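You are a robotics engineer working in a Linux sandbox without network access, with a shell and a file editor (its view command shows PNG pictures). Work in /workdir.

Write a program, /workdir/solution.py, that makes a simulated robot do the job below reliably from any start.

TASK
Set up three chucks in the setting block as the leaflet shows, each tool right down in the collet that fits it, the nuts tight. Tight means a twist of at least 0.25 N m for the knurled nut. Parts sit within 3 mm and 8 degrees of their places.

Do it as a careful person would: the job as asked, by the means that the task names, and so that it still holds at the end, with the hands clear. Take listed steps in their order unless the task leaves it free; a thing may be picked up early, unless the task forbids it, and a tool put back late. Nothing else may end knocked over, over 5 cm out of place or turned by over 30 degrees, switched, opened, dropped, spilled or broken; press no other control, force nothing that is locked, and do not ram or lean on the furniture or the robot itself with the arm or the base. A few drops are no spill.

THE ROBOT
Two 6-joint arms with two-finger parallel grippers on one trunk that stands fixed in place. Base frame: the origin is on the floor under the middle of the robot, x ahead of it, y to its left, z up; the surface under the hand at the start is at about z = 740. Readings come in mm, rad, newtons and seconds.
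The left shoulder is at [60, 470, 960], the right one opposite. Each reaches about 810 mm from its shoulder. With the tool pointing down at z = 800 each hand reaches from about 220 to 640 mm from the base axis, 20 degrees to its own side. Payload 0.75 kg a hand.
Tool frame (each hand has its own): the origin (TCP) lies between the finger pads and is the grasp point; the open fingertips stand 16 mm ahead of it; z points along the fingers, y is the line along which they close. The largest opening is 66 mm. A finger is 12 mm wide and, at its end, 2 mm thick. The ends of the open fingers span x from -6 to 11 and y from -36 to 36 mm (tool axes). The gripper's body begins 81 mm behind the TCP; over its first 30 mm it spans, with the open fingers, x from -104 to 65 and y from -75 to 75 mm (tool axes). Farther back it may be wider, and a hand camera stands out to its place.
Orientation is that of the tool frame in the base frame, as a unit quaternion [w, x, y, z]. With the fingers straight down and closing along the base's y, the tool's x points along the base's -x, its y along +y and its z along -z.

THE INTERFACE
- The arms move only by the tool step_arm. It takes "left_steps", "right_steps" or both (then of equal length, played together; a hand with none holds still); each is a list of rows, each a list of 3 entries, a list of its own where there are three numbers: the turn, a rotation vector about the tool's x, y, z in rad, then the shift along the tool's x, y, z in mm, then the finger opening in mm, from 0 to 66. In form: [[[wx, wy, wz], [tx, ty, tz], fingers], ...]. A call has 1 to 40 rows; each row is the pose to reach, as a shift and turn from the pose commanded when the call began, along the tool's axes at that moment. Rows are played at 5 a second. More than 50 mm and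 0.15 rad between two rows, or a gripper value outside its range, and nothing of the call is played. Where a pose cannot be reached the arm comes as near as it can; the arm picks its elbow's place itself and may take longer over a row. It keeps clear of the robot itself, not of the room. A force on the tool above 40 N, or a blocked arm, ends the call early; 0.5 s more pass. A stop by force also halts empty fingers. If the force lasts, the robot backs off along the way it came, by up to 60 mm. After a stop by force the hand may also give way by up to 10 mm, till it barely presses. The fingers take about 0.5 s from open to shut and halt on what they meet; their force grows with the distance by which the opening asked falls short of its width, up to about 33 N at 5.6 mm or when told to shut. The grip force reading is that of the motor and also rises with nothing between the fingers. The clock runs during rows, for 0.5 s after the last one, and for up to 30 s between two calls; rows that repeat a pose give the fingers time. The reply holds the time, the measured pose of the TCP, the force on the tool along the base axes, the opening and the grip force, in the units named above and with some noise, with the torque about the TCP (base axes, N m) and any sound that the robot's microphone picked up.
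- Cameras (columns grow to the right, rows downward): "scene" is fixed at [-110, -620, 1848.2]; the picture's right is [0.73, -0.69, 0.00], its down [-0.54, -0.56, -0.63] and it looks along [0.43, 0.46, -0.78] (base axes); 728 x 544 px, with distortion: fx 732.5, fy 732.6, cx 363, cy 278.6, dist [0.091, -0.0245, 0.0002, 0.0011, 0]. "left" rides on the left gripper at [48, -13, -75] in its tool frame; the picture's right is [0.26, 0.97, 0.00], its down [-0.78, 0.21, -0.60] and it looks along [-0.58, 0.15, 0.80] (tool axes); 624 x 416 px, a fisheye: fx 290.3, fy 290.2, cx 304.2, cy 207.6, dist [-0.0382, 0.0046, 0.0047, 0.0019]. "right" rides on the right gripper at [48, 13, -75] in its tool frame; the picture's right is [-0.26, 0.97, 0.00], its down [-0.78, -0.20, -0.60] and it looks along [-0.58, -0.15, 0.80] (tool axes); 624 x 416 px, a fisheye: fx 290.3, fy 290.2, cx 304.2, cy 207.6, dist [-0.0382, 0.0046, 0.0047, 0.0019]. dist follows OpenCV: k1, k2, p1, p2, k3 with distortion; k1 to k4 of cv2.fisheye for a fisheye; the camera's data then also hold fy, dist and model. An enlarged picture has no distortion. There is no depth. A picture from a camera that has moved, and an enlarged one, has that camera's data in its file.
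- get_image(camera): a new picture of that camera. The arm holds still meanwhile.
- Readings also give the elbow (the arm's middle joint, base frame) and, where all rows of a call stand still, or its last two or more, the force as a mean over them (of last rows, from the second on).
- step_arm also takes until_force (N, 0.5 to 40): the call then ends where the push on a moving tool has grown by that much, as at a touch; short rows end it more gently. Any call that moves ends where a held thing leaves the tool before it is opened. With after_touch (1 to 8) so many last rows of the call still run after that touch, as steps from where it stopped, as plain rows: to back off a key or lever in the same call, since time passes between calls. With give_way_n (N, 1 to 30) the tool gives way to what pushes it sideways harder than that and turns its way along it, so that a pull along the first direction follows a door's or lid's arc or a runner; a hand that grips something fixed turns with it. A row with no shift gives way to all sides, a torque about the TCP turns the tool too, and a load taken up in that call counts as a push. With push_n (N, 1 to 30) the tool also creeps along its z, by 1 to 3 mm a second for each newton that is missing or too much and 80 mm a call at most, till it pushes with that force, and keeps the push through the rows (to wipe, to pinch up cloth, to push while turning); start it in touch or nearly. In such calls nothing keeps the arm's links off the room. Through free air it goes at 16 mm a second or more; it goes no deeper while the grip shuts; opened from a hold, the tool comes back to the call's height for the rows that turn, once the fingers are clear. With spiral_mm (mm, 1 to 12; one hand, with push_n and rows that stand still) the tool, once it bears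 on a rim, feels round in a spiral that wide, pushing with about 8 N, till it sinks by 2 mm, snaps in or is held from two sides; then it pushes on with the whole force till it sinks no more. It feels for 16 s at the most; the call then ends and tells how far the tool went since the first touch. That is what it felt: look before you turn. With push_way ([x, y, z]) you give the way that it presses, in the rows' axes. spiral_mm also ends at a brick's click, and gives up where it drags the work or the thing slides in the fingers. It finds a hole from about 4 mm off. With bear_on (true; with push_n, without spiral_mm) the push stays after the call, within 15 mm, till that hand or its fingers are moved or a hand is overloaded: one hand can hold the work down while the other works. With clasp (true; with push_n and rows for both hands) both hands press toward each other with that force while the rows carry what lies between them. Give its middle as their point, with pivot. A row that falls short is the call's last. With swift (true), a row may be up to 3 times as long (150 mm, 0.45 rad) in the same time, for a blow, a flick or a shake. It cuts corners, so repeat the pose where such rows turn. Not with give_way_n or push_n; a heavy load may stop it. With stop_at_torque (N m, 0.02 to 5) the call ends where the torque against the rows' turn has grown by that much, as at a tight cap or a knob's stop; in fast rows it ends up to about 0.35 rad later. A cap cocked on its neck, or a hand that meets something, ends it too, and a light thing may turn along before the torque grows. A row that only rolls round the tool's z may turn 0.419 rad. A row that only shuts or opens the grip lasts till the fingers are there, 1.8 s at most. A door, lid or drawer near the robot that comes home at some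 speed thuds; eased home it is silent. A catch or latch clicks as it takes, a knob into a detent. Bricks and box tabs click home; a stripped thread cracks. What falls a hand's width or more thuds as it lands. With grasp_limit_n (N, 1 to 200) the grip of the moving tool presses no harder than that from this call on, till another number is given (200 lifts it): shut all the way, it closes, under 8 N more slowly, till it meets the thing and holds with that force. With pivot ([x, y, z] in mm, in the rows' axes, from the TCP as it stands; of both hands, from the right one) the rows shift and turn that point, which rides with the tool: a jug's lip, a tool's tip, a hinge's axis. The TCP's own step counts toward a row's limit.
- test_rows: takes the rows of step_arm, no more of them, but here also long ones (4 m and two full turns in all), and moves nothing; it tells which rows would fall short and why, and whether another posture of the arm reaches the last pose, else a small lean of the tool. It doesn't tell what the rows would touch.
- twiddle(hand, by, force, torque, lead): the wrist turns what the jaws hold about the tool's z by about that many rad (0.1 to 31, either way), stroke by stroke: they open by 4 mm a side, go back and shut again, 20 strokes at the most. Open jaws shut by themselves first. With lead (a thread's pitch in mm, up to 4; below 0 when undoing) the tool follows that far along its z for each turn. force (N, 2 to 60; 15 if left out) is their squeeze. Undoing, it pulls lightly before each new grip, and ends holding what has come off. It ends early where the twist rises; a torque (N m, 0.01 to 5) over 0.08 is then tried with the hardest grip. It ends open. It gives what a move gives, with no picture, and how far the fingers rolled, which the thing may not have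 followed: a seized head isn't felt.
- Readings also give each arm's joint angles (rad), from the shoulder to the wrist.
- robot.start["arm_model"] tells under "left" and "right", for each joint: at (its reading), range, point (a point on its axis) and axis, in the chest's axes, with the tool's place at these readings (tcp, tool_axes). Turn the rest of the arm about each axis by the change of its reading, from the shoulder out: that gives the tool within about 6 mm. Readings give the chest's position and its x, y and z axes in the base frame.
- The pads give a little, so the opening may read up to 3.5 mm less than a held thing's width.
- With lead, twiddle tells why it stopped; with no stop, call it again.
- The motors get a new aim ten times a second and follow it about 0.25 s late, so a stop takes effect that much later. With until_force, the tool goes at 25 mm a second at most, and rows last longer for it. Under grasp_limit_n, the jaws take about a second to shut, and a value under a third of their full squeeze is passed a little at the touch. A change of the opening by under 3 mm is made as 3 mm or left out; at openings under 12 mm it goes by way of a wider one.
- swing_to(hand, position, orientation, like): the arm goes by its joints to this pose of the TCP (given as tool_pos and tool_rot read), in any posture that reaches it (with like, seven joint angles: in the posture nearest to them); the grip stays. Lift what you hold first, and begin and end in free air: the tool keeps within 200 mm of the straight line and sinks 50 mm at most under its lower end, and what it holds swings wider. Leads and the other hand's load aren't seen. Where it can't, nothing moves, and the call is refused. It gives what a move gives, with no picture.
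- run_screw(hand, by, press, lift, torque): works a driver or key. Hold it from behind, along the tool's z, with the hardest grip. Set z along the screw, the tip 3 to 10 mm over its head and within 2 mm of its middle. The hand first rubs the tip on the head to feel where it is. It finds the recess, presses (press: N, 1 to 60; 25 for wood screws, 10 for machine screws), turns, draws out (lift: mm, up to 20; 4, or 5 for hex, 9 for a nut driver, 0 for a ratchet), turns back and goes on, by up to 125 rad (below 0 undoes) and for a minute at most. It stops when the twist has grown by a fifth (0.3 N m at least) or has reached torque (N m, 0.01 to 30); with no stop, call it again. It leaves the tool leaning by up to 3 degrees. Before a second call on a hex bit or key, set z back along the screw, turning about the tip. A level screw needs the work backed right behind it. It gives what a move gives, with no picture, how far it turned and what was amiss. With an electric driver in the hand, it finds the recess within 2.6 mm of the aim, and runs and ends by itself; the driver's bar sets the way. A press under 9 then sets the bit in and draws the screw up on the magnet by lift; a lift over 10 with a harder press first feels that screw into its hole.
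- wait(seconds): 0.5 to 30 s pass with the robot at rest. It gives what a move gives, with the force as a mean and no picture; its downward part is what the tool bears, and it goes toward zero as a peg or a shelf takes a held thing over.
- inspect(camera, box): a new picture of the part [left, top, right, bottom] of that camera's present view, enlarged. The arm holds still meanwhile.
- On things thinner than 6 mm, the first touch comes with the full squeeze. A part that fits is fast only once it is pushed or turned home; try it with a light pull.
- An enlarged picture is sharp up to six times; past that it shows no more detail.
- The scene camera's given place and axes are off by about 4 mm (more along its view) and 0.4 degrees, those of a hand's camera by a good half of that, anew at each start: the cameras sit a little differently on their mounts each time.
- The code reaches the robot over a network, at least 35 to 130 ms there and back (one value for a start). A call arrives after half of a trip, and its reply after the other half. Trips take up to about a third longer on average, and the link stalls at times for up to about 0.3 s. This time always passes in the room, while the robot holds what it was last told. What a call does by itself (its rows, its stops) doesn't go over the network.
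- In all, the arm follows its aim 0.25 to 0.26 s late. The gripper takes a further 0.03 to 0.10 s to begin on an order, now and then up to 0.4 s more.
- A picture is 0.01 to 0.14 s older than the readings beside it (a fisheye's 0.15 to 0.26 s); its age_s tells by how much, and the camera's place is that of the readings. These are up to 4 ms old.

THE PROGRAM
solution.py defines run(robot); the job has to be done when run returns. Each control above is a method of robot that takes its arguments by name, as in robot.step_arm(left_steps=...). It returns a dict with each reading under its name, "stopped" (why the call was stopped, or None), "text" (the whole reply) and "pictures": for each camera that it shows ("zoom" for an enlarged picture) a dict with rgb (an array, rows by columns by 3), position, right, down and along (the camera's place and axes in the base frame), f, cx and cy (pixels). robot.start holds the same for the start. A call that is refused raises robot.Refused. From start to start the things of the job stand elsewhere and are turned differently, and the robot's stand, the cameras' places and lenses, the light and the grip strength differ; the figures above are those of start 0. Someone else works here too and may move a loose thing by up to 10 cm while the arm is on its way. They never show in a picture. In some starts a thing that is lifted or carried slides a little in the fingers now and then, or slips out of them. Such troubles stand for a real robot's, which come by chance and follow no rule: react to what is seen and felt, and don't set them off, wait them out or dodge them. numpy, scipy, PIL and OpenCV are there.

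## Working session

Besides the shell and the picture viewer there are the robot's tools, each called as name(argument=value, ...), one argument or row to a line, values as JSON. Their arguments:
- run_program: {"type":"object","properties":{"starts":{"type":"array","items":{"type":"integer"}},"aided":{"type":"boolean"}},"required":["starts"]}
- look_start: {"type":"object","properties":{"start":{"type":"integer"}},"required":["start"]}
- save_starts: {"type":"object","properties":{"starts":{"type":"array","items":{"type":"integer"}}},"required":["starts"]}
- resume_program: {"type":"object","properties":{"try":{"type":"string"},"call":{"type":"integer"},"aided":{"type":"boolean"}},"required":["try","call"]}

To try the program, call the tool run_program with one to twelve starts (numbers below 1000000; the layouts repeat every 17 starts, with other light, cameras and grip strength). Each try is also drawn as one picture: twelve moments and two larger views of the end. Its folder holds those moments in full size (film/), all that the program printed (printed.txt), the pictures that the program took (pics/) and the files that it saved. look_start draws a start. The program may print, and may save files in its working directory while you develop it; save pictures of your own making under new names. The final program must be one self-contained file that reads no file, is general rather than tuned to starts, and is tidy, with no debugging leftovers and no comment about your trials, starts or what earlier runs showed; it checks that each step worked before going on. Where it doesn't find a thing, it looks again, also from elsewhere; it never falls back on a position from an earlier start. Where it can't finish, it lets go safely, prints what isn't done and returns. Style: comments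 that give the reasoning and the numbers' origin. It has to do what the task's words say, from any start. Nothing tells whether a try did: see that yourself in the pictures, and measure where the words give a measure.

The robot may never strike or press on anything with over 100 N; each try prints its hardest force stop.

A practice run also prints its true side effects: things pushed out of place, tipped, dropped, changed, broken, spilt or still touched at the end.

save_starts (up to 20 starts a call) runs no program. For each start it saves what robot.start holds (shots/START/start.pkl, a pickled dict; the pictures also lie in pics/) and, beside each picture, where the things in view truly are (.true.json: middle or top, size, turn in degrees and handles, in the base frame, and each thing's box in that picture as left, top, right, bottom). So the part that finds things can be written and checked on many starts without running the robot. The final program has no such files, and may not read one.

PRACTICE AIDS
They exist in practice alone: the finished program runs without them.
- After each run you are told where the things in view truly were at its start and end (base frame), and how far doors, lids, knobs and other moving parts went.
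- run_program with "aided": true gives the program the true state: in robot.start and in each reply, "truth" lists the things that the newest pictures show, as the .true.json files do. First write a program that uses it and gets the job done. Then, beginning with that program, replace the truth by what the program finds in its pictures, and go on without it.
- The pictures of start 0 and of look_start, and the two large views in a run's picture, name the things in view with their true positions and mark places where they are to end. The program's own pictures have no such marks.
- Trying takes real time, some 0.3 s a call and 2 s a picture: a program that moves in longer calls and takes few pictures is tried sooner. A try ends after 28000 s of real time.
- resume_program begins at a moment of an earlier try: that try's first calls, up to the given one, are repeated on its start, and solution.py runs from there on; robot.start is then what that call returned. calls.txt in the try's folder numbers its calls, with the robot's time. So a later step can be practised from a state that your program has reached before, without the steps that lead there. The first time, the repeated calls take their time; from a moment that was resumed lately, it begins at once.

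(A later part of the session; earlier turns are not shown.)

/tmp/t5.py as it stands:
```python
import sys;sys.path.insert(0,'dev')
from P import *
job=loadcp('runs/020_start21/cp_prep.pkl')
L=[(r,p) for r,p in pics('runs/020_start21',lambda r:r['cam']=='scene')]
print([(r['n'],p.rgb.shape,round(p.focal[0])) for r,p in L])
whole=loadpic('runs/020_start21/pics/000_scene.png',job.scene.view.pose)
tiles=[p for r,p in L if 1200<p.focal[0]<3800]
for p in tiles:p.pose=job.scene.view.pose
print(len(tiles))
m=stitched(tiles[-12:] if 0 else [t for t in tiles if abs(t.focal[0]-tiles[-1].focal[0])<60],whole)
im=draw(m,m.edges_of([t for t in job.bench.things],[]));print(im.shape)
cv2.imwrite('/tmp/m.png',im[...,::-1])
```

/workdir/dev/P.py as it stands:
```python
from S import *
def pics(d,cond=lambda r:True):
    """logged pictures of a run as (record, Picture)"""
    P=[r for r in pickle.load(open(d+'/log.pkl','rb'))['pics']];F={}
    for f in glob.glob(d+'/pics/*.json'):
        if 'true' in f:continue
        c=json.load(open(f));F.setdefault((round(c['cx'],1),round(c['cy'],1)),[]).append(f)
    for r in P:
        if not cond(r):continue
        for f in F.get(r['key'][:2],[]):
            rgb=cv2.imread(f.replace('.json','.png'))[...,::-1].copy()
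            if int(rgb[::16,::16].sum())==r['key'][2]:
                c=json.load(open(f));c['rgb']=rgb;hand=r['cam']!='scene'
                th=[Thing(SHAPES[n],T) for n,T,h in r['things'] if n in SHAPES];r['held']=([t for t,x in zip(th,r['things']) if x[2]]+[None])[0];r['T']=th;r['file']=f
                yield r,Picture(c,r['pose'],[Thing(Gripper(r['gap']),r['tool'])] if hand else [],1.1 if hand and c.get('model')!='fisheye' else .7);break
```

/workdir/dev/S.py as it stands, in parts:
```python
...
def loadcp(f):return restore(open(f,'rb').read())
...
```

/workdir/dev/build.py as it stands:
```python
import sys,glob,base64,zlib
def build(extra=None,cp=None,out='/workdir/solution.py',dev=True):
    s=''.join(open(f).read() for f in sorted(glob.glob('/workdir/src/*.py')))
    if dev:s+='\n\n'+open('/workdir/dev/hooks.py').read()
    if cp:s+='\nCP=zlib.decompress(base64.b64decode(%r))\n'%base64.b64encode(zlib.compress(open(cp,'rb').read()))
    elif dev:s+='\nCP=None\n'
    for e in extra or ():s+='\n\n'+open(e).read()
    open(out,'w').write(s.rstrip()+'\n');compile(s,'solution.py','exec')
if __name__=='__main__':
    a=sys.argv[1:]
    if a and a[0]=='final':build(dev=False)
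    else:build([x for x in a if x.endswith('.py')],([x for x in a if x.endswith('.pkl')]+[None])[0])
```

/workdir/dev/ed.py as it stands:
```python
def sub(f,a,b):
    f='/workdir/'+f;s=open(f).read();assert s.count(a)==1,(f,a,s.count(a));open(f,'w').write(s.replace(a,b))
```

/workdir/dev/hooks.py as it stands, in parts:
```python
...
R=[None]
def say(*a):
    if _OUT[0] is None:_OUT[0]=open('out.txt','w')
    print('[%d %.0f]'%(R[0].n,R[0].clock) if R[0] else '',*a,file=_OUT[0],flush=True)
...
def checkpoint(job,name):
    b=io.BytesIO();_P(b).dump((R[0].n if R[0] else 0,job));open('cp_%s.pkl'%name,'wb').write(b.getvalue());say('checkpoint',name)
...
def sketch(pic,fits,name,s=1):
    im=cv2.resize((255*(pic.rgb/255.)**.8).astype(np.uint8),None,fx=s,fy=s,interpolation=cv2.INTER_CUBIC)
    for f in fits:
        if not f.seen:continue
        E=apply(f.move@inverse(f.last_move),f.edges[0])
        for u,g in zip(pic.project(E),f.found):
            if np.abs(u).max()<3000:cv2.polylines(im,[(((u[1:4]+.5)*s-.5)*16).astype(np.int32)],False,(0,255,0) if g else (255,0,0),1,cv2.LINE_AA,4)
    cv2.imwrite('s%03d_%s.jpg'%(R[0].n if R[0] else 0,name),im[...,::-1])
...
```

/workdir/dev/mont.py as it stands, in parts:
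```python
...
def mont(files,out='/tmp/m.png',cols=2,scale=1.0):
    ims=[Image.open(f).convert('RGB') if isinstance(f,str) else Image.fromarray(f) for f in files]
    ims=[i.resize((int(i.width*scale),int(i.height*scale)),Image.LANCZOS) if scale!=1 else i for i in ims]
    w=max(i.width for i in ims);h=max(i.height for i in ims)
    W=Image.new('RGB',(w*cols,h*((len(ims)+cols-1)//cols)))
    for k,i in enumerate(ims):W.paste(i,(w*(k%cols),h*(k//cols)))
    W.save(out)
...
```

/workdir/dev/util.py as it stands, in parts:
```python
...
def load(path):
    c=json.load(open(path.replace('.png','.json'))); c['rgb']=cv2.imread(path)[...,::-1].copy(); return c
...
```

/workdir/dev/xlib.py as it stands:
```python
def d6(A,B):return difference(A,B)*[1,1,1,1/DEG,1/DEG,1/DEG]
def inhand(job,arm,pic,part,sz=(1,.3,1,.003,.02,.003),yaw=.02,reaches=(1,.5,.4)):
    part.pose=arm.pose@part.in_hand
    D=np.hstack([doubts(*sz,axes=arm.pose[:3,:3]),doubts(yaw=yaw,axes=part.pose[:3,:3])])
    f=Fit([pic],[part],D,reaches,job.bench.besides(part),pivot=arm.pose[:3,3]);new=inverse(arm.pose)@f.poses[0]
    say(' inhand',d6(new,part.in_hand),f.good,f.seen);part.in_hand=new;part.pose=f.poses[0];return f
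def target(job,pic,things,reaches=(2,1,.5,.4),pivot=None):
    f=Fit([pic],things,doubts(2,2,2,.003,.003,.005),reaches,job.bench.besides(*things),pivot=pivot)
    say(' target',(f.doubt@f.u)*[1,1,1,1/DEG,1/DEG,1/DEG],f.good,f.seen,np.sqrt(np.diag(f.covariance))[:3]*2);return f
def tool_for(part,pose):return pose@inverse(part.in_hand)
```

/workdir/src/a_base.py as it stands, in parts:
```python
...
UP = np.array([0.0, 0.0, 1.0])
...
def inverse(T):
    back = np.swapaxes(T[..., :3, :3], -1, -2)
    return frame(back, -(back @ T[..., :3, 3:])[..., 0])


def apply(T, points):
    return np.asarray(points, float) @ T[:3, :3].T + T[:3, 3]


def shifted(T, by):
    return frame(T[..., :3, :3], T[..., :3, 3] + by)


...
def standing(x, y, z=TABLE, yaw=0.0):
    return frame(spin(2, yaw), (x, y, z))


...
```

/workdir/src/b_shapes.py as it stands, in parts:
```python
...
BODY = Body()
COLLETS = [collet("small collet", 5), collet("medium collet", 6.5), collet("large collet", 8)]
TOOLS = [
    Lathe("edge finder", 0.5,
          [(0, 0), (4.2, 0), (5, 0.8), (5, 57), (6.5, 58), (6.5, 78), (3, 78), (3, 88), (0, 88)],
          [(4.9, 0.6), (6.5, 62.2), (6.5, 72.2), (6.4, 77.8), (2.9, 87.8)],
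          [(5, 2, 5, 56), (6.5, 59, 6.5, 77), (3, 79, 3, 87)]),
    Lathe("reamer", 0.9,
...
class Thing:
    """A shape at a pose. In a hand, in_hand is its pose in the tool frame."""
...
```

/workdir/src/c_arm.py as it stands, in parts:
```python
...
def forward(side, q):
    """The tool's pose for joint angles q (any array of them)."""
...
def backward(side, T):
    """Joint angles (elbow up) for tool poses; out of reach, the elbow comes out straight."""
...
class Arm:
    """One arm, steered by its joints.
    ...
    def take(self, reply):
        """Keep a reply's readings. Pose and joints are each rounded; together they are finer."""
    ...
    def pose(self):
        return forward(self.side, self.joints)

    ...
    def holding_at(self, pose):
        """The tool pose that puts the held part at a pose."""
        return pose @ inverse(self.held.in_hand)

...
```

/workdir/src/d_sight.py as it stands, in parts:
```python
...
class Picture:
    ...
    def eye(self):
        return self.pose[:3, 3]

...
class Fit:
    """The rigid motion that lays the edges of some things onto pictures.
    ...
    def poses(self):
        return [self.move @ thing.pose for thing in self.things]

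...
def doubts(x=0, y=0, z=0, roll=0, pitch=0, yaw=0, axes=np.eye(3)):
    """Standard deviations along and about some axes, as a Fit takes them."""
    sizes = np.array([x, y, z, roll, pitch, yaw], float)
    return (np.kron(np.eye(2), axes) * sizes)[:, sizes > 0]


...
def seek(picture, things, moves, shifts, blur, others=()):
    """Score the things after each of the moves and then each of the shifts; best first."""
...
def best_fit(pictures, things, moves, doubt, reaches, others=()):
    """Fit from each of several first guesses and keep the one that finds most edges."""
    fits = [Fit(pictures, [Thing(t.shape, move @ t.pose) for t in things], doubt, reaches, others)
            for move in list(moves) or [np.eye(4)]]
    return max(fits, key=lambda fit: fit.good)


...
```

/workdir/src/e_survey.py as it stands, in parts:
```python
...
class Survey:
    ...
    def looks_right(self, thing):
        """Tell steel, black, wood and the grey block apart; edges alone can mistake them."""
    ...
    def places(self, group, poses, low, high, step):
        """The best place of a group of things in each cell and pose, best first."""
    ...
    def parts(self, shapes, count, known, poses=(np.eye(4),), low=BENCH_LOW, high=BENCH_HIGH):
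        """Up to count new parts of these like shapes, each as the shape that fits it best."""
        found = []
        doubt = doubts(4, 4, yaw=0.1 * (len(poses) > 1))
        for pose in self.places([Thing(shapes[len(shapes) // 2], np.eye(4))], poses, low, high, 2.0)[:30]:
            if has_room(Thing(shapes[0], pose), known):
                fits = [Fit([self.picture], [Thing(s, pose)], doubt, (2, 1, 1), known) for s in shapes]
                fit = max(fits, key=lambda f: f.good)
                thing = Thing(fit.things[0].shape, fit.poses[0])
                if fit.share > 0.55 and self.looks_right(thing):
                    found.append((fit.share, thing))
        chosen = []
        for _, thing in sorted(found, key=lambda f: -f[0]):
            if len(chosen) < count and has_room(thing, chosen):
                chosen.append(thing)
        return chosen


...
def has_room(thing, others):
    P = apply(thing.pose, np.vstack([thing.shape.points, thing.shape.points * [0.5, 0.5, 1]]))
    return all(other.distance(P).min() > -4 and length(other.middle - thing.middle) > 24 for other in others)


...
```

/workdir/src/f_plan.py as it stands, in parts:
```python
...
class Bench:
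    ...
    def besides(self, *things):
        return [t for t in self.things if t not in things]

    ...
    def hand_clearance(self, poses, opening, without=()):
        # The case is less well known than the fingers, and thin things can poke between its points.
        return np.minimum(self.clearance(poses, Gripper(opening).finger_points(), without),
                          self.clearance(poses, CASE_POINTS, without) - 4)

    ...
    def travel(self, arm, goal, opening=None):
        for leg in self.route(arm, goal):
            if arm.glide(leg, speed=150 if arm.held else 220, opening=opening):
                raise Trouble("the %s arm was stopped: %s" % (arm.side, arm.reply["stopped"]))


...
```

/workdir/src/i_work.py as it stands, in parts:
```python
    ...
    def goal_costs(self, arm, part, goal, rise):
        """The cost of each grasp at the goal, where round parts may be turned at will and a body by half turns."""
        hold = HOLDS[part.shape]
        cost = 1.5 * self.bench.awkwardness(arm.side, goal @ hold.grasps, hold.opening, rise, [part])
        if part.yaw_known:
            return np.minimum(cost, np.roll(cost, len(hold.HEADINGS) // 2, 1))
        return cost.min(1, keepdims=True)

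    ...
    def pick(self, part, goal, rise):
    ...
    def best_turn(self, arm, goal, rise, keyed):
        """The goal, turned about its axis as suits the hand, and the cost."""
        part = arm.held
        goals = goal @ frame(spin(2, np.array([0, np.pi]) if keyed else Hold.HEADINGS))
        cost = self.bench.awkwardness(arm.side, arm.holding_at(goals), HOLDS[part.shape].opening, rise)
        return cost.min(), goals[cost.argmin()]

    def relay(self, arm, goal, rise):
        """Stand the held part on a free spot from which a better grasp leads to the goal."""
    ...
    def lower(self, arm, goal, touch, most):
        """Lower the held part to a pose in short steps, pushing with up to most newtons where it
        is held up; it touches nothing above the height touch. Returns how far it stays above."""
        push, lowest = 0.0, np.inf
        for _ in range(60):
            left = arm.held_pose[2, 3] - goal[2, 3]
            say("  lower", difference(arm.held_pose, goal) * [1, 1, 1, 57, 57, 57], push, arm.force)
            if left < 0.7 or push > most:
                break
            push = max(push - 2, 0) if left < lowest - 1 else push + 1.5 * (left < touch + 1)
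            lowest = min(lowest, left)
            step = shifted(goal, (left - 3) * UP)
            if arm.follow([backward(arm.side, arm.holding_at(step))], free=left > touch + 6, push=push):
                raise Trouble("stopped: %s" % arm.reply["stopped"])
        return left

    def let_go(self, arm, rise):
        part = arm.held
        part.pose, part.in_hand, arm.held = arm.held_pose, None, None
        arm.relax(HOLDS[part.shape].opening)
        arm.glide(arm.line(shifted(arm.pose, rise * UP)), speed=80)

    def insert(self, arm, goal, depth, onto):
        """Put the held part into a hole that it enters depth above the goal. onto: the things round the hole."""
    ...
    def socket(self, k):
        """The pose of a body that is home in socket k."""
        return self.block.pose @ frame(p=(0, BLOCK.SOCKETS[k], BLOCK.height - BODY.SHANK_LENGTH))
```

```bash
cd /workdir; sed -i 's/1200<p.focal\[0\]<3800/1200<p.focal[0]<1800/' /tmp/t5.py; python3 /tmp/t5.py
```

```text
[(3, (544, 728, 3), 562), (45, (543, 728, 3), 2204), (46, (543, 728, 3), 1419), (47, (543, 728, 3), 1434), (48, (543, 728, 3), 1421), (49, (543, 728, 3), 1444), (50, (543, 728, 3), 2538), (51, (543, 728, 3), 2506), (52, (543, 728, 3), 2526)]
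4
(982, 1151, 3)
```

View /tmp/m.png

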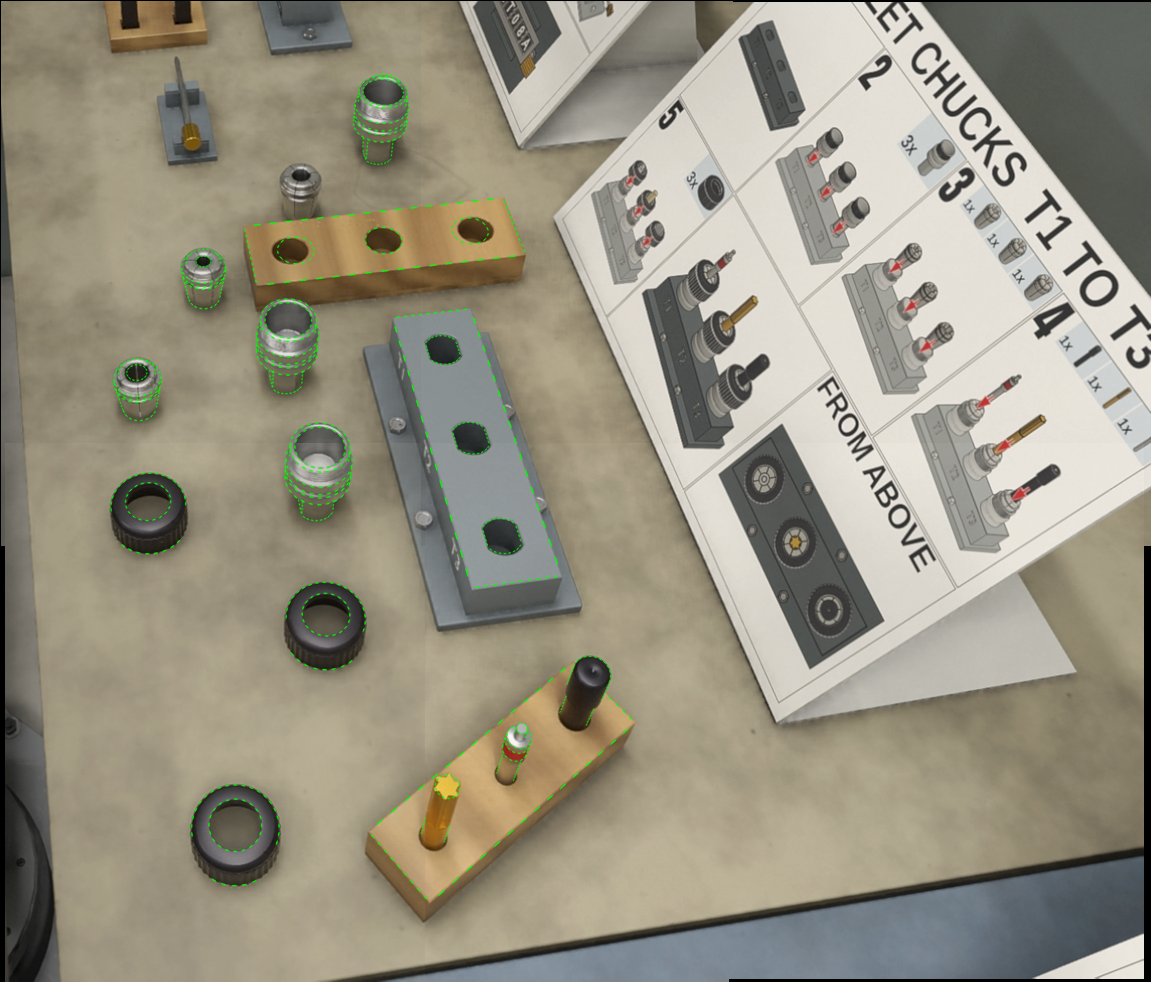

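```bash
cd /workdir; python3 - <<'E'
import sys;sys.path.insert(0,'dev')
from ed import sub
sub('src/e_survey.py','''        for pose in self.places([Thing(shapes[len(shapes) // 2], np.eye(4))], poses, low, high, 2.0)[:30]:
            if has_room(Thing(shapes[0], pose), known):
                fits = [Fit([self.picture], [Thing(s, pose)], doubt, (2, 1, 1), known) for s in shapes]
                fit = max(fits, key=lambda f: f.good)
                thing = Thing(fit.things[0].shape, fit.poses[0])
                if fit.share > 0.55 and self.looks_right(thing):
                    found.append((fit.share, thing))
''','''        likely = [Thing(shapes[0], pose) for pose in
                  self.places([Thing(shapes[len(shapes) // 2], np.eye(4))], poses, low, high, 2.0)]
        for guess in [t for t in likely if has_room(t, known) and self.looks_right(t)][:30]:
            fits = [Fit([self.picture], [Thing(s, guess.pose)], doubt, (2, 1, 1), known) for s in shapes]
            fit = max(fits, key=lambda f: f.good)
            thing = Thing(fit.things[0].shape, fit.poses[0])
            # Something that is mostly hidden could be borrowing the edges of what hides it.
            if fit.share > 0.55 and self.looks_right(thing):
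                found.append((fit.good - 2 * (fit.seen - fit.good), thing))
''')
sub('src/i_work.py','BLOCK.height - BODY.SHANK_LENGTH))','BLOCK.height + 1 - BODY.SHANK_LENGTH))')
sub('src/i_work.py','''push + 1.5 * (left < touch + 1)''','''push + 1.5 * (left < touch + 3)''')
E
cat > dev/x8.py <<'E'
def put(job,k,part,z,depth,stop=0):
    B=job.bench
    seat=shifted(job.socket(k),z*UP);goal=shifted(seat,stop*UP)
    for n in range(3):
        arm=job.pick(part,goal,depth+20)
        c,goal=job.best_turn(arm,goal,depth+20,part.shape is BODY);say('turn cost',c)
        if c<(4 if n==0 else 10):break
        job.relay(arm,goal,depth+20)
    left=job.insert(arm,goal,depth,[job.block]+job.stacks[k]);job.let_go(arm,40)
    part.pose=shifted(goal,-stop*UP)
    seated(job,arm,k,part);job.stacks[k].append(part);checkpoint(job,'%s%d'%(part.shape.name.split()[-1],k))
def seated(job,arm,k,part):
    pic=arm.eye.take(apply(part.pose,part.shape.points),12)
    g=Fit([pic],[job.block]+[t for t in job.stacks[k] if t is not part],doubts(2,2,.5,.002,.002,.004),(2,1,.5,.4),[part],pivot=part.pose[:3,3]);pic.pose=inverse(g.move)@pic.pose
    oth=job.bench.besides(part);mv=seek(pic,[part],[np.eye(4)],np.arange(-20,20,.4)[:,None]*UP,.4,oth)
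    f=best_fit([pic],[part],mv,doubts(.5,.5,2,.02,.02),(1.5,1,.5,.4),oth);sketch(pic,[f],'seated')
    say('SEATED',part.shape.name,d6(f.poses[0],part.pose),f.good,f.seen);return f
E
cat > dev/x9.py <<'E'
def main(job):
    B=job.bench
    B.things=[t for t in B.things if t.shape is not COLLETS[2]]+[Thing(COLLETS[1],standing(425,251))]
    job.stacks[1][1].shape=COLLETS[2]
    for k,s in enumerate(job.stacks):
        s[0].pose=shifted(s[0].pose,UP)
        if len(s)>1:s[1].pose=shifted(job.socket(k),40*UP)
    for k,j in((0,0),(1,2)):put(job,k,[t for t in B.things if t.shape is TOOLS[j]][0],30,50)
E
python3 dev/build.py dev/xlib.py dev/x8.py dev/x9.py runs/021_start21/cp_collet1.pkl
```

```text
(no output)
```

resume_program(
  try="021_start21",
  call=223,
)

```text
start 21: the program ran to its end; ended at 447 s after 82 calls; force stops 0; side effects: none; picture: runs/022_start21/film.png
truly, at the start (base frame, mm): chuck body middle [499.0, 304.0, 773.0], turned -114.0 degrees; small collet middle [339.0, 172.0, 760.0], turned -15.0 degrees; edge finder middle [453.0, -229.0, 790.0], turned -60.0 degrees; chuck body middle [386.0, 87.0, 773.0], turned 53.0 degrees; medium collet middle [425.0, 249.0, 760.0], turned -2.0 degrees; reamer middle [405.0, -256.0, 794.0], turned -60.0 degrees; chuck body middle [388.0, -18.0, 773.0], turned 83.0 degrees; large collet middle [282.0, 78.0, 760.0], turned 83.0 degrees; test bar middle [501.0, -201.0, 788.0], turned -60.0 degrees; knurled nut middle [278.0, -15.0, 752.0], turned -94.0 degrees; knurled nut middle [375.0, -112.0, 752.0], turned -66.0 degrees; knurled nut middle [302.0, -230.0, 752.0], turned -94.0 degrees; tool block middle [453.0, -229.0, 757.0], turned -60.0 degrees; locking pin middle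 [350.0, 366.0, 764.0], turned -90.0 degrees; pin rest middle [350.0, 355.0, 752.0], turned -90.0 degrees; chuck block middle [475.0, 182.0, 755.0], turned -90.0 degrees
truly, at the end (base frame, mm): chuck body middle [490.0, 65.0, 783.0], turned 92.0 degrees; small collet middle [490.0, 65.0, 810.0], turned -141.0 degrees; edge finder middle [490.0, 65.0, 834.0], turned 34.0 degrees; chuck body middle [490.0, 6.0, 799.0], turned 91.0 degrees; medium collet middle [425.0, 249.0, 760.0], turned -2.0 degrees; reamer middle [405.0, -256.0, 794.0], turned -60.0 degrees; chuck body middle [490.0, -85.0, 783.0], turned 89.0 degrees; large collet middle [606.0, -179.0, 754.0], turned 95.0 degrees; test bar middle [507.0, -37.0, 790.0], turned 83.0 degrees; knurled nut middle [278.0, -15.0, 752.0], turned -94.0 degrees; knurled nut middle [375.0, -112.0, 752.0], turned -66.0 degrees; knurled nut middle [302.0, -230.0, 752.0], turned -94.0 degrees; leaflet middle [719.0, 1.0, 873.0], turned -89.0 degrees; chuck block middle [475.0, 182.0, 755.0], turned -90.0 degrees; tool block middle [453.0, -229.0, 757.0], turned -60.0 degrees; screw block middle [408.0, -375.0, 754.0], turned -90.0 degrees
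```

```bash
cd /workdir; cat runs/022_start21/out.txt | cut -c1-150
```

```text
[223 0] pick edge finder [ 455.59 -227.44  746.  ] right cost 0.7 tilt 40
[226 359] seen [ 1.49  2.91 -0.64] miss [  1.72   3.47 -47.41]
[228 361] seen [-0.03 -0.18 -0.46] miss [1.92 0.75 1.8 ]
[230 362] seen [ 0.09 -0.   -0.3 ] miss [0.67 0.52 1.37]
[231 363] gap 11.8
[232 363] in hand [-0.22 -0.81  0.18 -0.06 -0.14  0.05] 14 14
[233 365] turn cost 0.3720528734907529
[238 375] in hand [ 0.67 -0.15 -0.35  0.01  0.29 -0.01] 33 37
[238 375] target [-0.52  0.67 -0.07 -0.01 -0.01  0.01] 85 116
[238 375]   lower [-0.48  0.35 61.6  -0.02 -0.13 -0.15] 0.0 [0.  0.6 0.6]
[239 376]   lower [ 0.45  0.65 60.66 -0.05 -0.07 -0.04] 0 [0.  0.6 0.1]
[240 377]   lower [ 1.    1.3  60.21  0.18 -0.22 -0.06] 0.0 [ 2.5  3.9 -0.6]
[241 378]   lower [ 1.29  1.41 60.02  0.27 -0.33 -0.02] 0.0 [ 3.5  5.4 -0.1]
[242 379]   lower [-0.04 -0.17 55.89  0.01 -0.09 -0.03] 0.0 [ 1.7  3.4 -1.1]
[243 380]   lower [ 0.76  1.38 53.01  0.25 -0.26  0.04] 0 [-1.1 -1.5  0.2]
[244 381]   lower [ 0.39  1.24 50.14  0.24 -0.17  0.09] 0 [0.6 1.1 0. ]
[245 382]   lower [ 0.68  1.04 48.21  0.31 -0.25  0.08] 0 [1.5 0.7 0.9]
[246 383]   lower [-0.62 -1.97 41.62 -0.52  0.29 -0.15] 0 [-3.3 -3.9 -0.4]
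[247 384]   lower [ 0.39 -0.81 37.09  0.04 -0.17 -0.06] 0 [1.1 1.3 0.9]
[248 385]   lower [ 1.23  0.31 35.29  0.23 -0.31 -0.04] 0 [-2.3 -2.3 -0.3]
[249 386]   lower [ 0.59  0.26 33.1   0.21  0.02 -0.04] 0 [-1.2 -0.1 -0.7]
[250 387]   lower [ 1.06 -0.39 30.8   0.08 -0.29  0.14] 0 [ 0.8  1.4 -0.1]
[251 388]   lower [ 1.2  -0.28 30.77  0.13 -0.28 -0.24] 0 [-3.7 -4.2  0.3]
[252 389]   lower [ 0.48 -0.74 27.53 -0.01 -0.07 -0.25] 1.5 [-1.4 -0.2  0.1]
[253 390]   lower [ 0.69  0.12 26.18  0.13 -0.07 -0.25] 0 [-0.8 -1.6  0.2]
[254 391]   lower [ 0.17 -0.72 22.57 -0.06  0.05 -0.26] 0 [-2.8 -3.  -0.9]
[255 392]   lower [-0.28 -1.05 19.03 -0.22  0.21 -0.23] 0 [-1.7 -2.4  1.2]
[256 393]   lower [ 0.41 -0.14 18.87  0.04  0.06 -0.27] 0 [ 0.1 -0.7  0.8]
[257 394]   lower [-0.3  -1.21 12.45 -0.35  0.32 -0.25] 1.5 [0.  1.8 1.6]
[258 395]   lower [ 0.75  0.03 11.45 -0.08  0.04 -0.2 ] 0 [-0.8 -1.5  1.5]
[259 396]   lower [ 1.97  1.47 11.2   0.39 -0.31 -0.2 ] 1.5 [-0.7 -2.3  6. ]
[260 397]   lower [ 1.85  1.27 11.22  0.44 -0.19 -0.08] 3.0 [-0.5  0.2  8.2]
[261 398]   lower [ 2.    1.12 11.17  0.25 -0.42 -0.14] 4.5 [ 0.7 -0.6 10.9]
[262 399]   lower [ 0.74  0.5   7.29 -0.04 -0.13  0.25] 6.0 [ 0.4 -0.1  9.8]
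[263 400]   lower [ 1.64  1.59  6.91  0.16 -0.41  0.2 ] 4.0 [-0.2 -1.   9.6]
[264 402]   lower [ 2.2   1.76  5.33  0.1  -0.38  0.18] 5.5 [-3.2 -4.8 13.3]
[265 402]   lower [ 2.09  2.08  5.22  0.22 -0.29  0.04] 3.5 [-0.6 -2.4  5.1]
[266 404]   lower [ 1.77  1.64  5.17  0.11 -0.25 -0.1 ] 5.0 [ 0.7 -0.7  7.2]
[267 404]   lower [ 0.94  1.69  5.27  0.05 -0.12  0.05] 6.5 [1.3 1.  7.4]
[270 407] SEATED edge finder [ 0.24  0.23 10.14  0.21 -0.3   0.  ] 56 59
[270 407] checkpoint finder0
[270 407] pick test bar [ 503.13 -199.77  746.  ] right cost 0.3 tilt 30
[273 412] seen [ 0.63  3.44 -2.17] miss [  1.17   3.74 -50.5 ]
[275 414] seen [0.09 0.59 0.34] miss [-0.7   1.64 -0.71]
[276 416] gap 19.2
[277 416] in hand [-0.61 -0.98 -0.19 -0.01 -0.15  0.01] 9 17
[278 418] turn cost 0.049829337400364174
[282 424] in hand [-0.64 -0.09  0.54  0.01 -0.54 -0.01] 31 38
[282 424] target [ 0.19 -0.2   0.1   0.    0.01  0.12] 30 138
[282 424]   lower [ 0.09  0.92 60.4   0.59 -0.59 -0.43] 0.0 [ 0.4  0.6 -0.8]
[283 425]   lower [-1.73 -0.05 57.75 -0.03  0.15 -0.17] 0 [-3.7 -4.6 -2. ]
[284 426]   lower [ 0.38  2.08 58.4   0.43 -0.35 -0.1 ] 0 [-1.1 -1.  -0.6]
[285 427]   lower [-0.83  0.32 56.47  0.    0.04 -0.14] 0.0 [-3.  -2.4 -1.5]
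[286 428]   lower [-1.48  0.38 53.29  0.07  0.08 -0.04] 0 [-0.8 -1.8 -0.8]
[287 430]   lower [-1.48  0.03 48.88 -0.12  0.25 -0.06] 0 [-1.6 -1.1 -0.5]
[288 430]   lower [-0.26  1.51 47.4   0.13 -0.02  0.  ] 0 [-0.5  0.9 -0.1]
[289 432]   lower [ 0.24  1.63 45.08  0.12  0.03 -0.04] 0 [ 0.1 -0.4  1. ]
[290 432]   lower [ 0.71  1.36 44.78  0.07 -0.1   0.07] 0 [ 2.6  2.9 -2.2]
[291 434]   lower [ 0.56  1.2  44.31  0.03 -0.14  0.19] 1.5 [ 4.3  3.3 -2.2]
[292 434]   lower [-1.26 -1.11 40.27 -0.26  0.18  0.15] 3.0 [ 2.9  3.5 -1.1]
[293 436]   lower [ 0.71 -0.53 36.5   0.04  0.14 -0.11] 1.0 [-0.2 -0.3  0.2]
[294 436]   lower [ 1.6  -1.17 35.66 -0.16 -0.07 -0.08] 0 [-3.2 -3.6  1.2]
[295 438]   lower [ 2.86  0.07 35.2   0.11 -0.31 -0.07] 1.5 [-1.  -1.7  4.3]
[296 438]   lower [-1.44 -3.46 22.01 -0.86  0.92 -0.21] 3.0 [-0.6 -1.6  0. ]
[297 440]   lower [ 2.53 -1.17 21.49 -0.08 -0.34  0.13] 1.0 [4.3 3.8 0.3]
[298 440]   lower [ 0.75 -3.21 11.82 -0.66  0.31 -0.06] 2.5 [-0.4 -2.7  2.8]
[299 442]   lower [-0.13 -0.49  8.64  0.18  0.39 -0.09] 0.5 [-0.2 -1.6  1. ]
[300 442]   lower [0.18 0.37 6.43 0.06 0.05 0.07] 0 [ 0.3 -0.3  0.1]
[301 444]   lower [ 0.82  1.09  6.23  0.22 -0.09  0.07] 0 [-0.8 -1.2  0.6]
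[302 444]   lower [-1.29 -0.34  0.26 -0.33  0.28  0.06] 1.5 [-0.4 -0.2  0.3]
[305 447] SEATED test bar [ 0.   -0.03  0.41 -0.18 -0.1  -0.  ] 5 28
[305 447] checkpoint bar1
[305 447] real 301.474169254303
```

View /workdir/runs/022_start21/film.png

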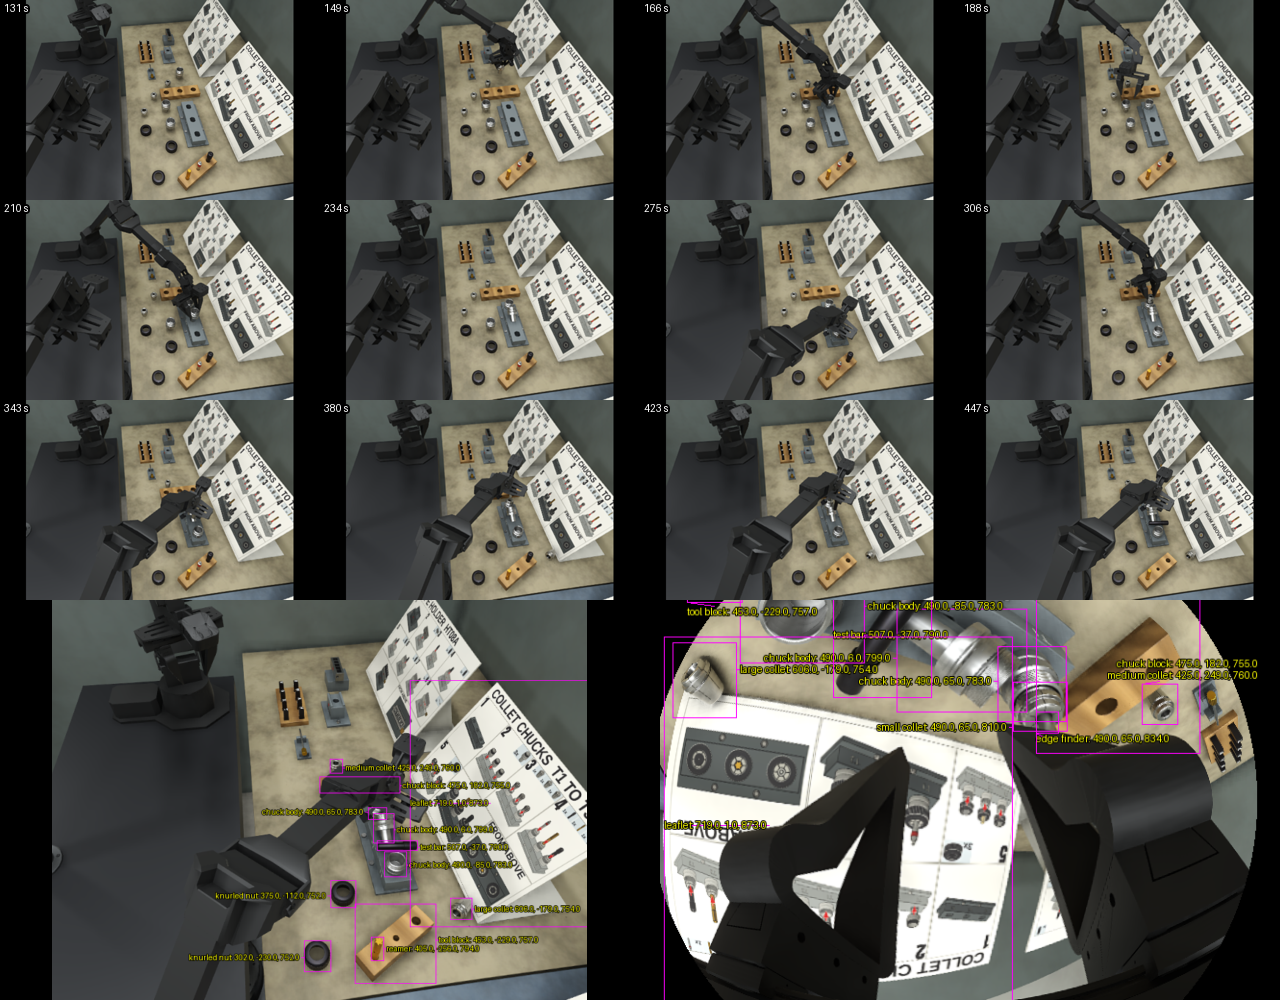

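```bash
cd /workdir; cat dev/mont.py; cat > dev/ms.py <<'E'
import sys,glob,cv2;sys.path.insert(0,'/workdir/dev')
from mont import mont
a=sys.argv[1:];cols=int(a[0]);sc=float(a[1]);F=[f for g in a[2:] for f in sorted(glob.glob(g))];print([f.split('/')[-1] for f in F])
mont([cv2.imread(f)[...,::-1].copy() for f in F],cols=cols,scale=sc)
E
python3 dev/ms.py 2 .8 'runs/022_start21/s*.jpg'
```

```text
import sys
from PIL import Image
def mont(files,out='/tmp/m.png',cols=2,scale=1.0):
    ims=[Image.open(f).convert('RGB') if isinstance(f,str) else Image.fromarray(f) for f in files]
    ims=[i.resize((int(i.width*scale),int(i.height*scale)),Image.LANCZOS) if scale!=1 else i for i in ims]
    w=max(i.width for i in ims);h=max(i.height for i in ims)
    W=Image.new('RGB',(w*cols,h*((len(ims)+cols-1)//cols)))
    for k,i in enumerate(ims):W.paste(i,(w*(k%cols),h*(k//cols)))
    W.save(out)
if __name__=='__main__': mont(sys.argv[3:],cols=int(sys.argv[1]),scale=float(sys.argv[2]))
['s238_hover.jpg', 's270_seated.jpg', 's282_hover.jpg', 's305_seated.jpg']
```

```bash
cd /workdir; python3 dev/ms.py 3 .8 'runs/021_start21/s2*.jpg' 'runs/022_start21/s*.jpg'; ls runs/022_start21/film; sed -n '220,240p' runs/022_start21/calls.txt | cut -c1-200
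```

```text
['s206_hover.jpg', 's223_seated.jpg', 's238_hover.jpg', 's270_seated.jpg', 's282_hover.jpg', 's305_seated.jpg']
00_131s.png
01_149s.png
02_166s.png
03_188s.png
04_210s.png
05_234s.png
06_275s.png
07_306s.png
08_343s.png
09_380s.png
10_423s.png
11_447s.png
220 349.7 s step_arm
221 350.7 s step_arm
222 352.3 s step_arm
223 352.4 s inspect
224 357.5 s step_arm
225 358.7 s step_arm
226 358.8 s inspect
227 360.7 s step_arm
228 360.8 s inspect
229 362.1 s step_arm
230 362.1 s inspect
231 363.4 s step_arm
232 363.5 s inspect
233 365.4 s step_arm
234 367.2 s step_arm
235 372.6 s step_arm
236 374.0 s step_arm
237 375.2 s step_arm
238 375.3 s inspect
239 376.4 s step_arm
240 377.4 s step_arm
```

View /tmp/m.png

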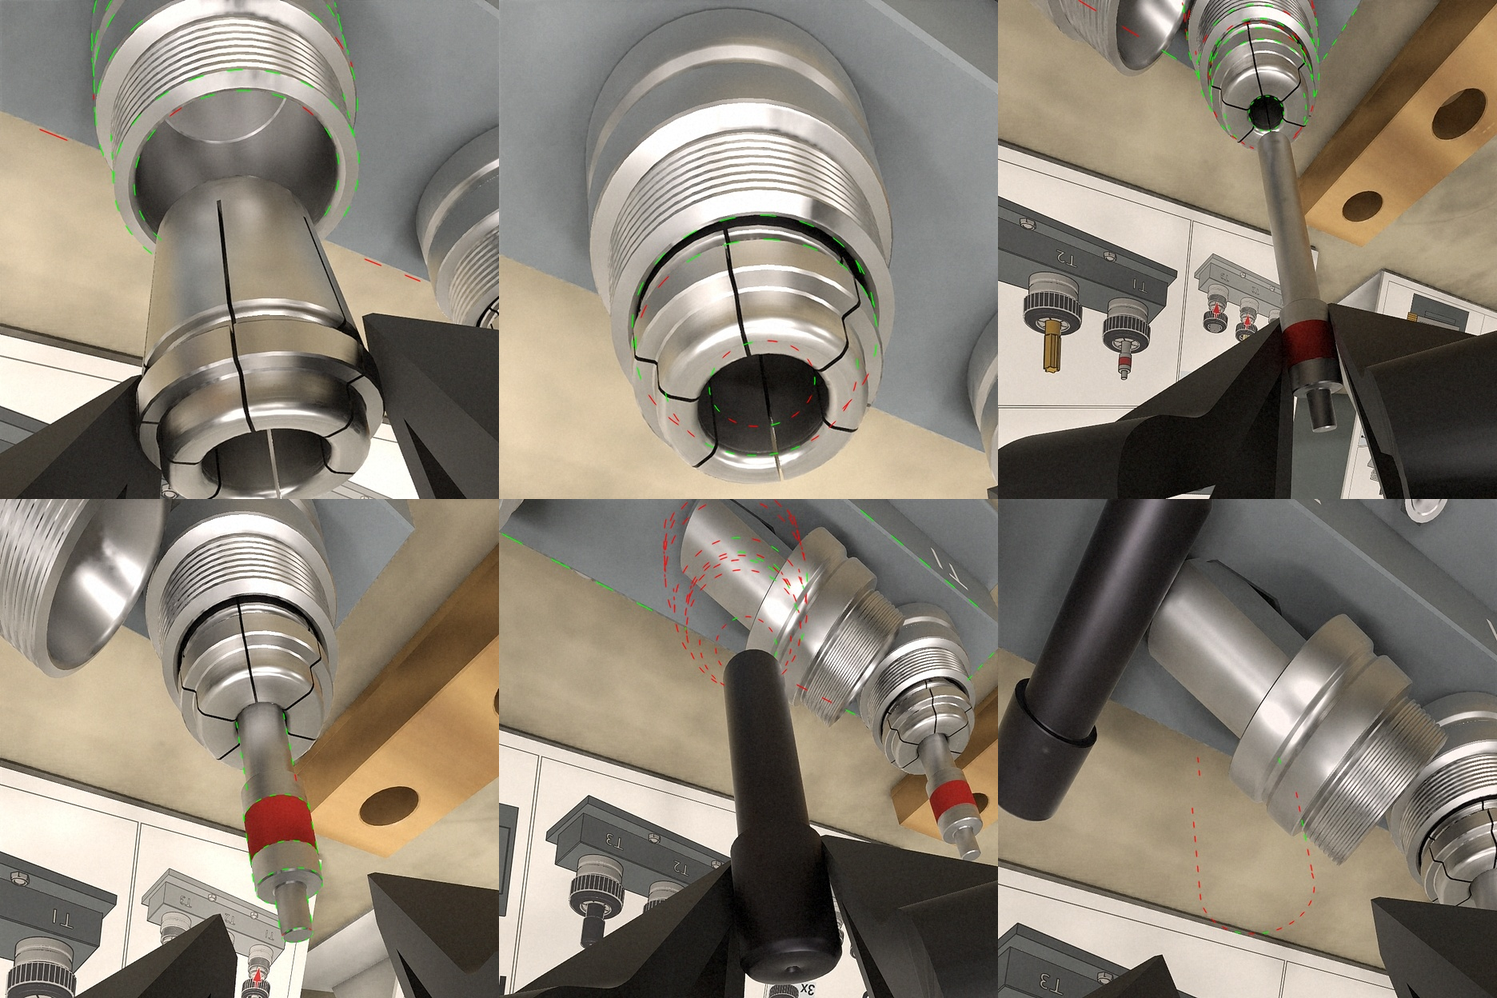

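```bash
cd /workdir; cat > /tmp/t6.py <<'E'
import sys;sys.path.insert(0,'dev')
from P import *
L=pickle.load(open('runs/022_start21/log.pkl','rb'))['log']
job=loadcp('runs/021_start21/cp_collet1.pkl');B=job.bench
for r in L[:14]:
    q0,q1=r['r0']+r['err'][:6],r['read']+r['err'][:6];T=forward(r['side'],np.linspace(q0,q1,30))
    print(r['n'],r['side'],T[0,:3,3],T[-1,:3,3],r['rows'],r['gap'],r['F'],'clear',B.hand_clearance(T,r['gap']).min().round(1),np.round((q1-q0),2))
mont([p.rgb for r,p in pics('runs/022_start21',lambda r:r['n']<234)],cols=4,scale=.6)
E
python3 /tmp/t6.py
```

```text
224 right [490.46  -7.9  870.05] [ 455.19 -224.96  884.65] 11 28.9 [ 2.9  2.9 -1.8] clear 21.0 [ 0.01 -0.3   0.57 -0.78  0.33  1.92]
225 right [ 455.19 -224.96  884.65] [ 454.13 -227.66  865.62] 3 28.9 [-2.1 -1.6  1. ] clear 18.4 [ 0.    0.05 -0.   -0.01  0.    0.  ]
227 right [ 454.86 -227.59  865.44] [ 454.08 -225.03  816.06] 6 28.9 [-1.1 -1.5  1.7] clear 7.0 [ 0.    0.11  0.01 -0.04 -0.07  0.1 ]
229 right [ 454.63 -225.04  815.77] [ 455.36 -224.87  816.3 ] 3 28.9 [-0.1  0.9 -2.5] clear 6.2 [-0.   -0.    0.   -0.   -0.01  0.  ]
231 right [ 455.96 -224.81  815.9 ] [ 455.87 -224.    816.24] 2 11.8 [1.1 1.  0.2] clear -3.5 [ 0. -0.  0. -0. -0.  0.]
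233 right [ 456.24 -223.88  816.21] [ 456.38 -222.77  864.73] 6 11.8 [-0.1  0.4 -2.1] clear -4.5 [ 0.   -0.1  -0.02  0.05  0.08 -0.1 ]
234 right [ 456.38 -222.77  864.73] [ 461.04 -217.88  900.08] 4 11.7 [-0.7  0.8 -2.8] clear 12.6 [-0.   -0.08 -0.    0.    0.   -0.  ]
235 right [ 461.04 -217.88  900.08] [490.67  69.88 975.69] 15 11.7 [-4.6 -6.  -2. ] clear 21.0 [ 0.07  0.34 -0.83  0.78 -0.33 -1.94]
236 right [490.67  69.88 975.69] [489.43  69.36 919.08] 4 11.7 [-2.  -2.5 -0.6] clear 21.0 [ 0.    0.08  0.   -0.01 -0.    0.01]
237 right [489.43  69.36 919.08] [490.19  70.81 912.8 ] 3 11.7 [0.  0.6 0.6] clear 21.0 [ 0.    0.01  0.01 -0.   -0.03 -0.  ]
239 right [489.37  70.24 912.32] [490.37  70.58 911.38] 2 11.7 [0.  0.6 0.1] clear 21.0 [-0.    0.01 -0.01  0.    0.   -0.01]
240 right [490.37  70.58 911.38] [490.73  70.93 910.93] 2 11.7 [ 2.5  3.9 -0.6] clear 21.0 [-0.   -0.    0.    0.   -0.01  0.  ]
241 right [490.73  70.93 910.93] [490.87  70.93 910.73] 2 11.7 [ 3.5  5.4 -0.1] clear 21.0 [-0.   -0.    0.    0.   -0.01 -0.  ]
242 right [490.87  70.93 910.73] [489.86  69.68 906.62] 2 11.7 [ 1.7  3.4 -1.1] clear 21.0 [-0.   -0.    0.01  0.   -0.01  0.  ]
```

View /tmp/m.png

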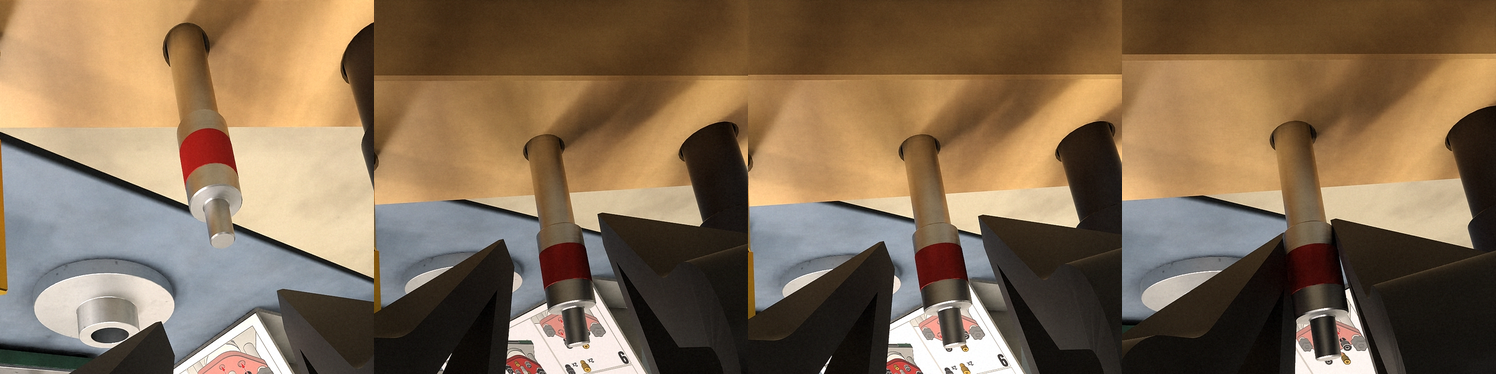

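```bash
cd /workdir; cat > dev/x10.py <<'E'
def t2(job,tag):
    job.scene.take();T=R[0].truth;T=T['things'] if isinstance(T,dict) else T
    say(tag,[(t['name'][:8],t['centre'],t.get('tilt')) for t in T if ('body' in t['name'] or 'large' in t['name'])])
def main(job):
    B=job.bench;arm=job.arms[0]
    B.things=[t for t in B.things if t.shape is not COLLETS[2]]+[Thing(COLLETS[1],standing(425,251))]
    job.stacks[1][1].shape=COLLETS[2]
    for k,s in enumerate(job.stacks):
        s[0].pose=shifted(s[0].pose,UP)
        if len(s)>1:s[1].pose=shifted(job.socket(k),40*UP)
    t2(job,'start');job.robot.wait(seconds=3);t2(job,'waited')
    g=Arm.glide
    def gl(s,*a,**k):
        x=g(s,*a,**k);t2(job,'glide %s'%s.pose[:3,3]);return x
    Arm.glide=gl
    part=[t for t in B.things if t.shape is TOOLS[0]][0];goal=shifted(job.socket(0),30*UP)
    arm=job.pick(part,goal,70);c,goal=job.best_turn(arm,goal,70,False)
    B.travel(arm, backward(arm.side, arm.holding_at(shifted(goal, 70 * UP))))
E
python3 dev/build.py dev/xlib.py dev/x8.py dev/x10.py runs/021_start21/cp_collet1.pkl
```

```text
(no output)
```

resume_program(
  try="021_start21",
  call=223,
  aided=true,
)

```text
start 21: the program ran to its end; ended at 378 s after 21 calls; force stops 0; side effects: chuck tool is still touched; chuck tool does not stay where it was left; picture: runs/023_start21/film.png
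truly, at the start (base frame, mm): chuck body middle [499.0, 304.0, 773.0], turned -114.0 degrees; small collet middle [339.0, 172.0, 760.0], turned -15.0 degrees; edge finder middle [453.0, -229.0, 790.0], turned -60.0 degrees; chuck body middle [386.0, 87.0, 773.0], turned 53.0 degrees; medium collet middle [425.0, 249.0, 760.0], turned -2.0 degrees; reamer middle [405.0, -256.0, 794.0], turned -60.0 degrees; chuck body middle [388.0, -18.0, 773.0], turned 83.0 degrees; large collet middle [282.0, 78.0, 760.0], turned 83.0 degrees; test bar middle [501.0, -201.0, 788.0], turned -60.0 degrees; knurled nut middle [278.0, -15.0, 752.0], turned -94.0 degrees; knurled nut middle [375.0, -112.0, 752.0], turned -66.0 degrees; knurled nut middle [302.0, -230.0, 752.0], turned -94.0 degrees; tool block middle [453.0, -229.0, 757.0], turned -60.0 degrees; locking pin middle [350.0, 366.0, 764.0], turned -90.0 degrees; pin rest middle [350.0, 355.0, 752.0], turned -90.0 degrees; chuck block middle [475.0, 182.0, 755.0], turned -90.0 degrees
truly, at the end (base frame, mm): chuck body middle [490.0, 65.0, 783.0], turned 92.0 degrees; small collet middle [490.0, 65.0, 810.0], turned -140.0 degrees; edge finder middle [489.0, 65.0, 898.0], turned 31.0 degrees; chuck body middle [488.0, 6.0, 799.0], turned 83.0 degrees; medium collet middle [425.0, 249.0, 760.0], turned -2.0 degrees; reamer middle [405.0, -257.0, 794.0], turned -60.0 degrees; chuck body middle [490.0, -85.0, 783.0], turned 89.0 degrees; large collet middle [606.0, -179.0, 754.0], turned 95.0 degrees; test bar middle [500.0, -202.0, 788.0], turned -60.0 degrees; knurled nut middle [278.0, -15.0, 752.0], turned -94.0 degrees; knurled nut middle [375.0, -112.0, 752.0], turned -66.0 degrees; knurled nut middle [302.0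, -230.0, 752.0], turned -94.0 degrees; chuck block middle [475.0, 182.0, 755.0], turned -90.0 degrees; leaflet middle [719.0, 1.0, 873.0], turned -89.0 degrees; tool block middle [453.0, -229.0, 757.0], turned -60.0 degrees; locking pin middle [350.0, 366.0, 764.0], turned -90.0 degrees
```

```bash
cd /workdir; cat runs/023_start21/out.txt | cut -c1-250
```

```text
[224 0] start [('chuck bo', [490.0, 65.0, 783.0], 0), ('chuck bo', [488.0, 6.0, 799.0], 54), ('chuck bo', [490.0, -85.0, 783.0], 0), ('large co', [606.0, -179.0, 754.0], 81)]
[226 356] waited [('chuck bo', [490.0, 65.0, 783.0], 0), ('chuck bo', [488.0, 6.0, 799.0], 54), ('chuck bo', [490.0, -85.0, 783.0], 0), ('large co', [606.0, -179.0, 754.0], 81)]
[226 356] pick edge finder [ 455.59 -227.44  746.  ] right cost 0.7 tilt 40
[228 361] glide [ 455.14 -224.44  885.1 ] [('chuck bo', [490.0, 65.0, 783.0], 0), ('chuck bo', [488.0, 6.0, 799.0], 54), ('chuck bo', [490.0, -85.0, 783.0], 0), ('large co', [606.0, -179.0, 754.0], 81)]
[230 363] glide [ 453.69 -228.64  865.4 ] [('chuck bo', [490.0, 65.0, 783.0], 0), ('chuck bo', [488.0, 6.0, 799.0], 54), ('chuck bo', [490.0, -85.0, 783.0], 0), ('large co', [606.0, -179.0, 754.0], 81)]
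[231 363] seen [ 1.31  2.87 -0.74] miss [  2.05   4.41 -47.41]
[233 365] glide [ 455.25 -223.4   816.3 ] [('chuck bo', [490.0, 65.0, 783.0], 0), ('chuck bo', [488.0, 6.0, 799.0], 54), ('chuck bo', [490.0, -85.0, 783.0], 0), ('large co', [606.0, -179.0, 754.0], 81)]
[234 365] seen [-0.06  0.07 -0.42] miss [ 0.7  -0.67  1.41]
[235 366] gap 11.8
[236 366] in hand [-0.29 -0.48  0.24 -0.03 -0.16  0.03] 14 14
[238 368] glide [ 455.85 -221.53  864.29] [('chuck bo', [490.0, 65.0, 783.0], 0), ('chuck bo', [488.0, 6.0, 799.0], 54), ('chuck bo', [490.0, -85.0, 783.0], 0), ('large co', [606.0, -179.0, 754.0], 81)]
[240 370] glide [ 459.96 -216.55  902.82] [('chuck bo', [490.0, 65.0, 783.0], 0), ('chuck bo', [488.0, 6.0, 799.0], 54), ('chuck bo', [490.0, -85.0, 783.0], 0), ('large co', [606.0, -179.0, 754.0], 81)]
[242 376] glide [490.22  69.03 974.29] [('chuck bo', [490.0, 65.0, 783.0], 0), ('chuck bo', [488.0, 6.0, 799.0], 54), ('chuck bo', [490.0, -85.0, 783.0], 0), ('large co', [606.0, -179.0, 754.0], 81)]
[244 378] glide [488.94  69.62 924.46] [('chuck bo', [490.0, 65.0, 783.0], 0), ('chuck bo', [488.0, 6.0, 799.0], 54), ('chuck bo', [490.0, -85.0, 783.0], 0), ('large co', [606.0, -179.0, 754.0], 81)]
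[244 378] real 33.13451623916626
```

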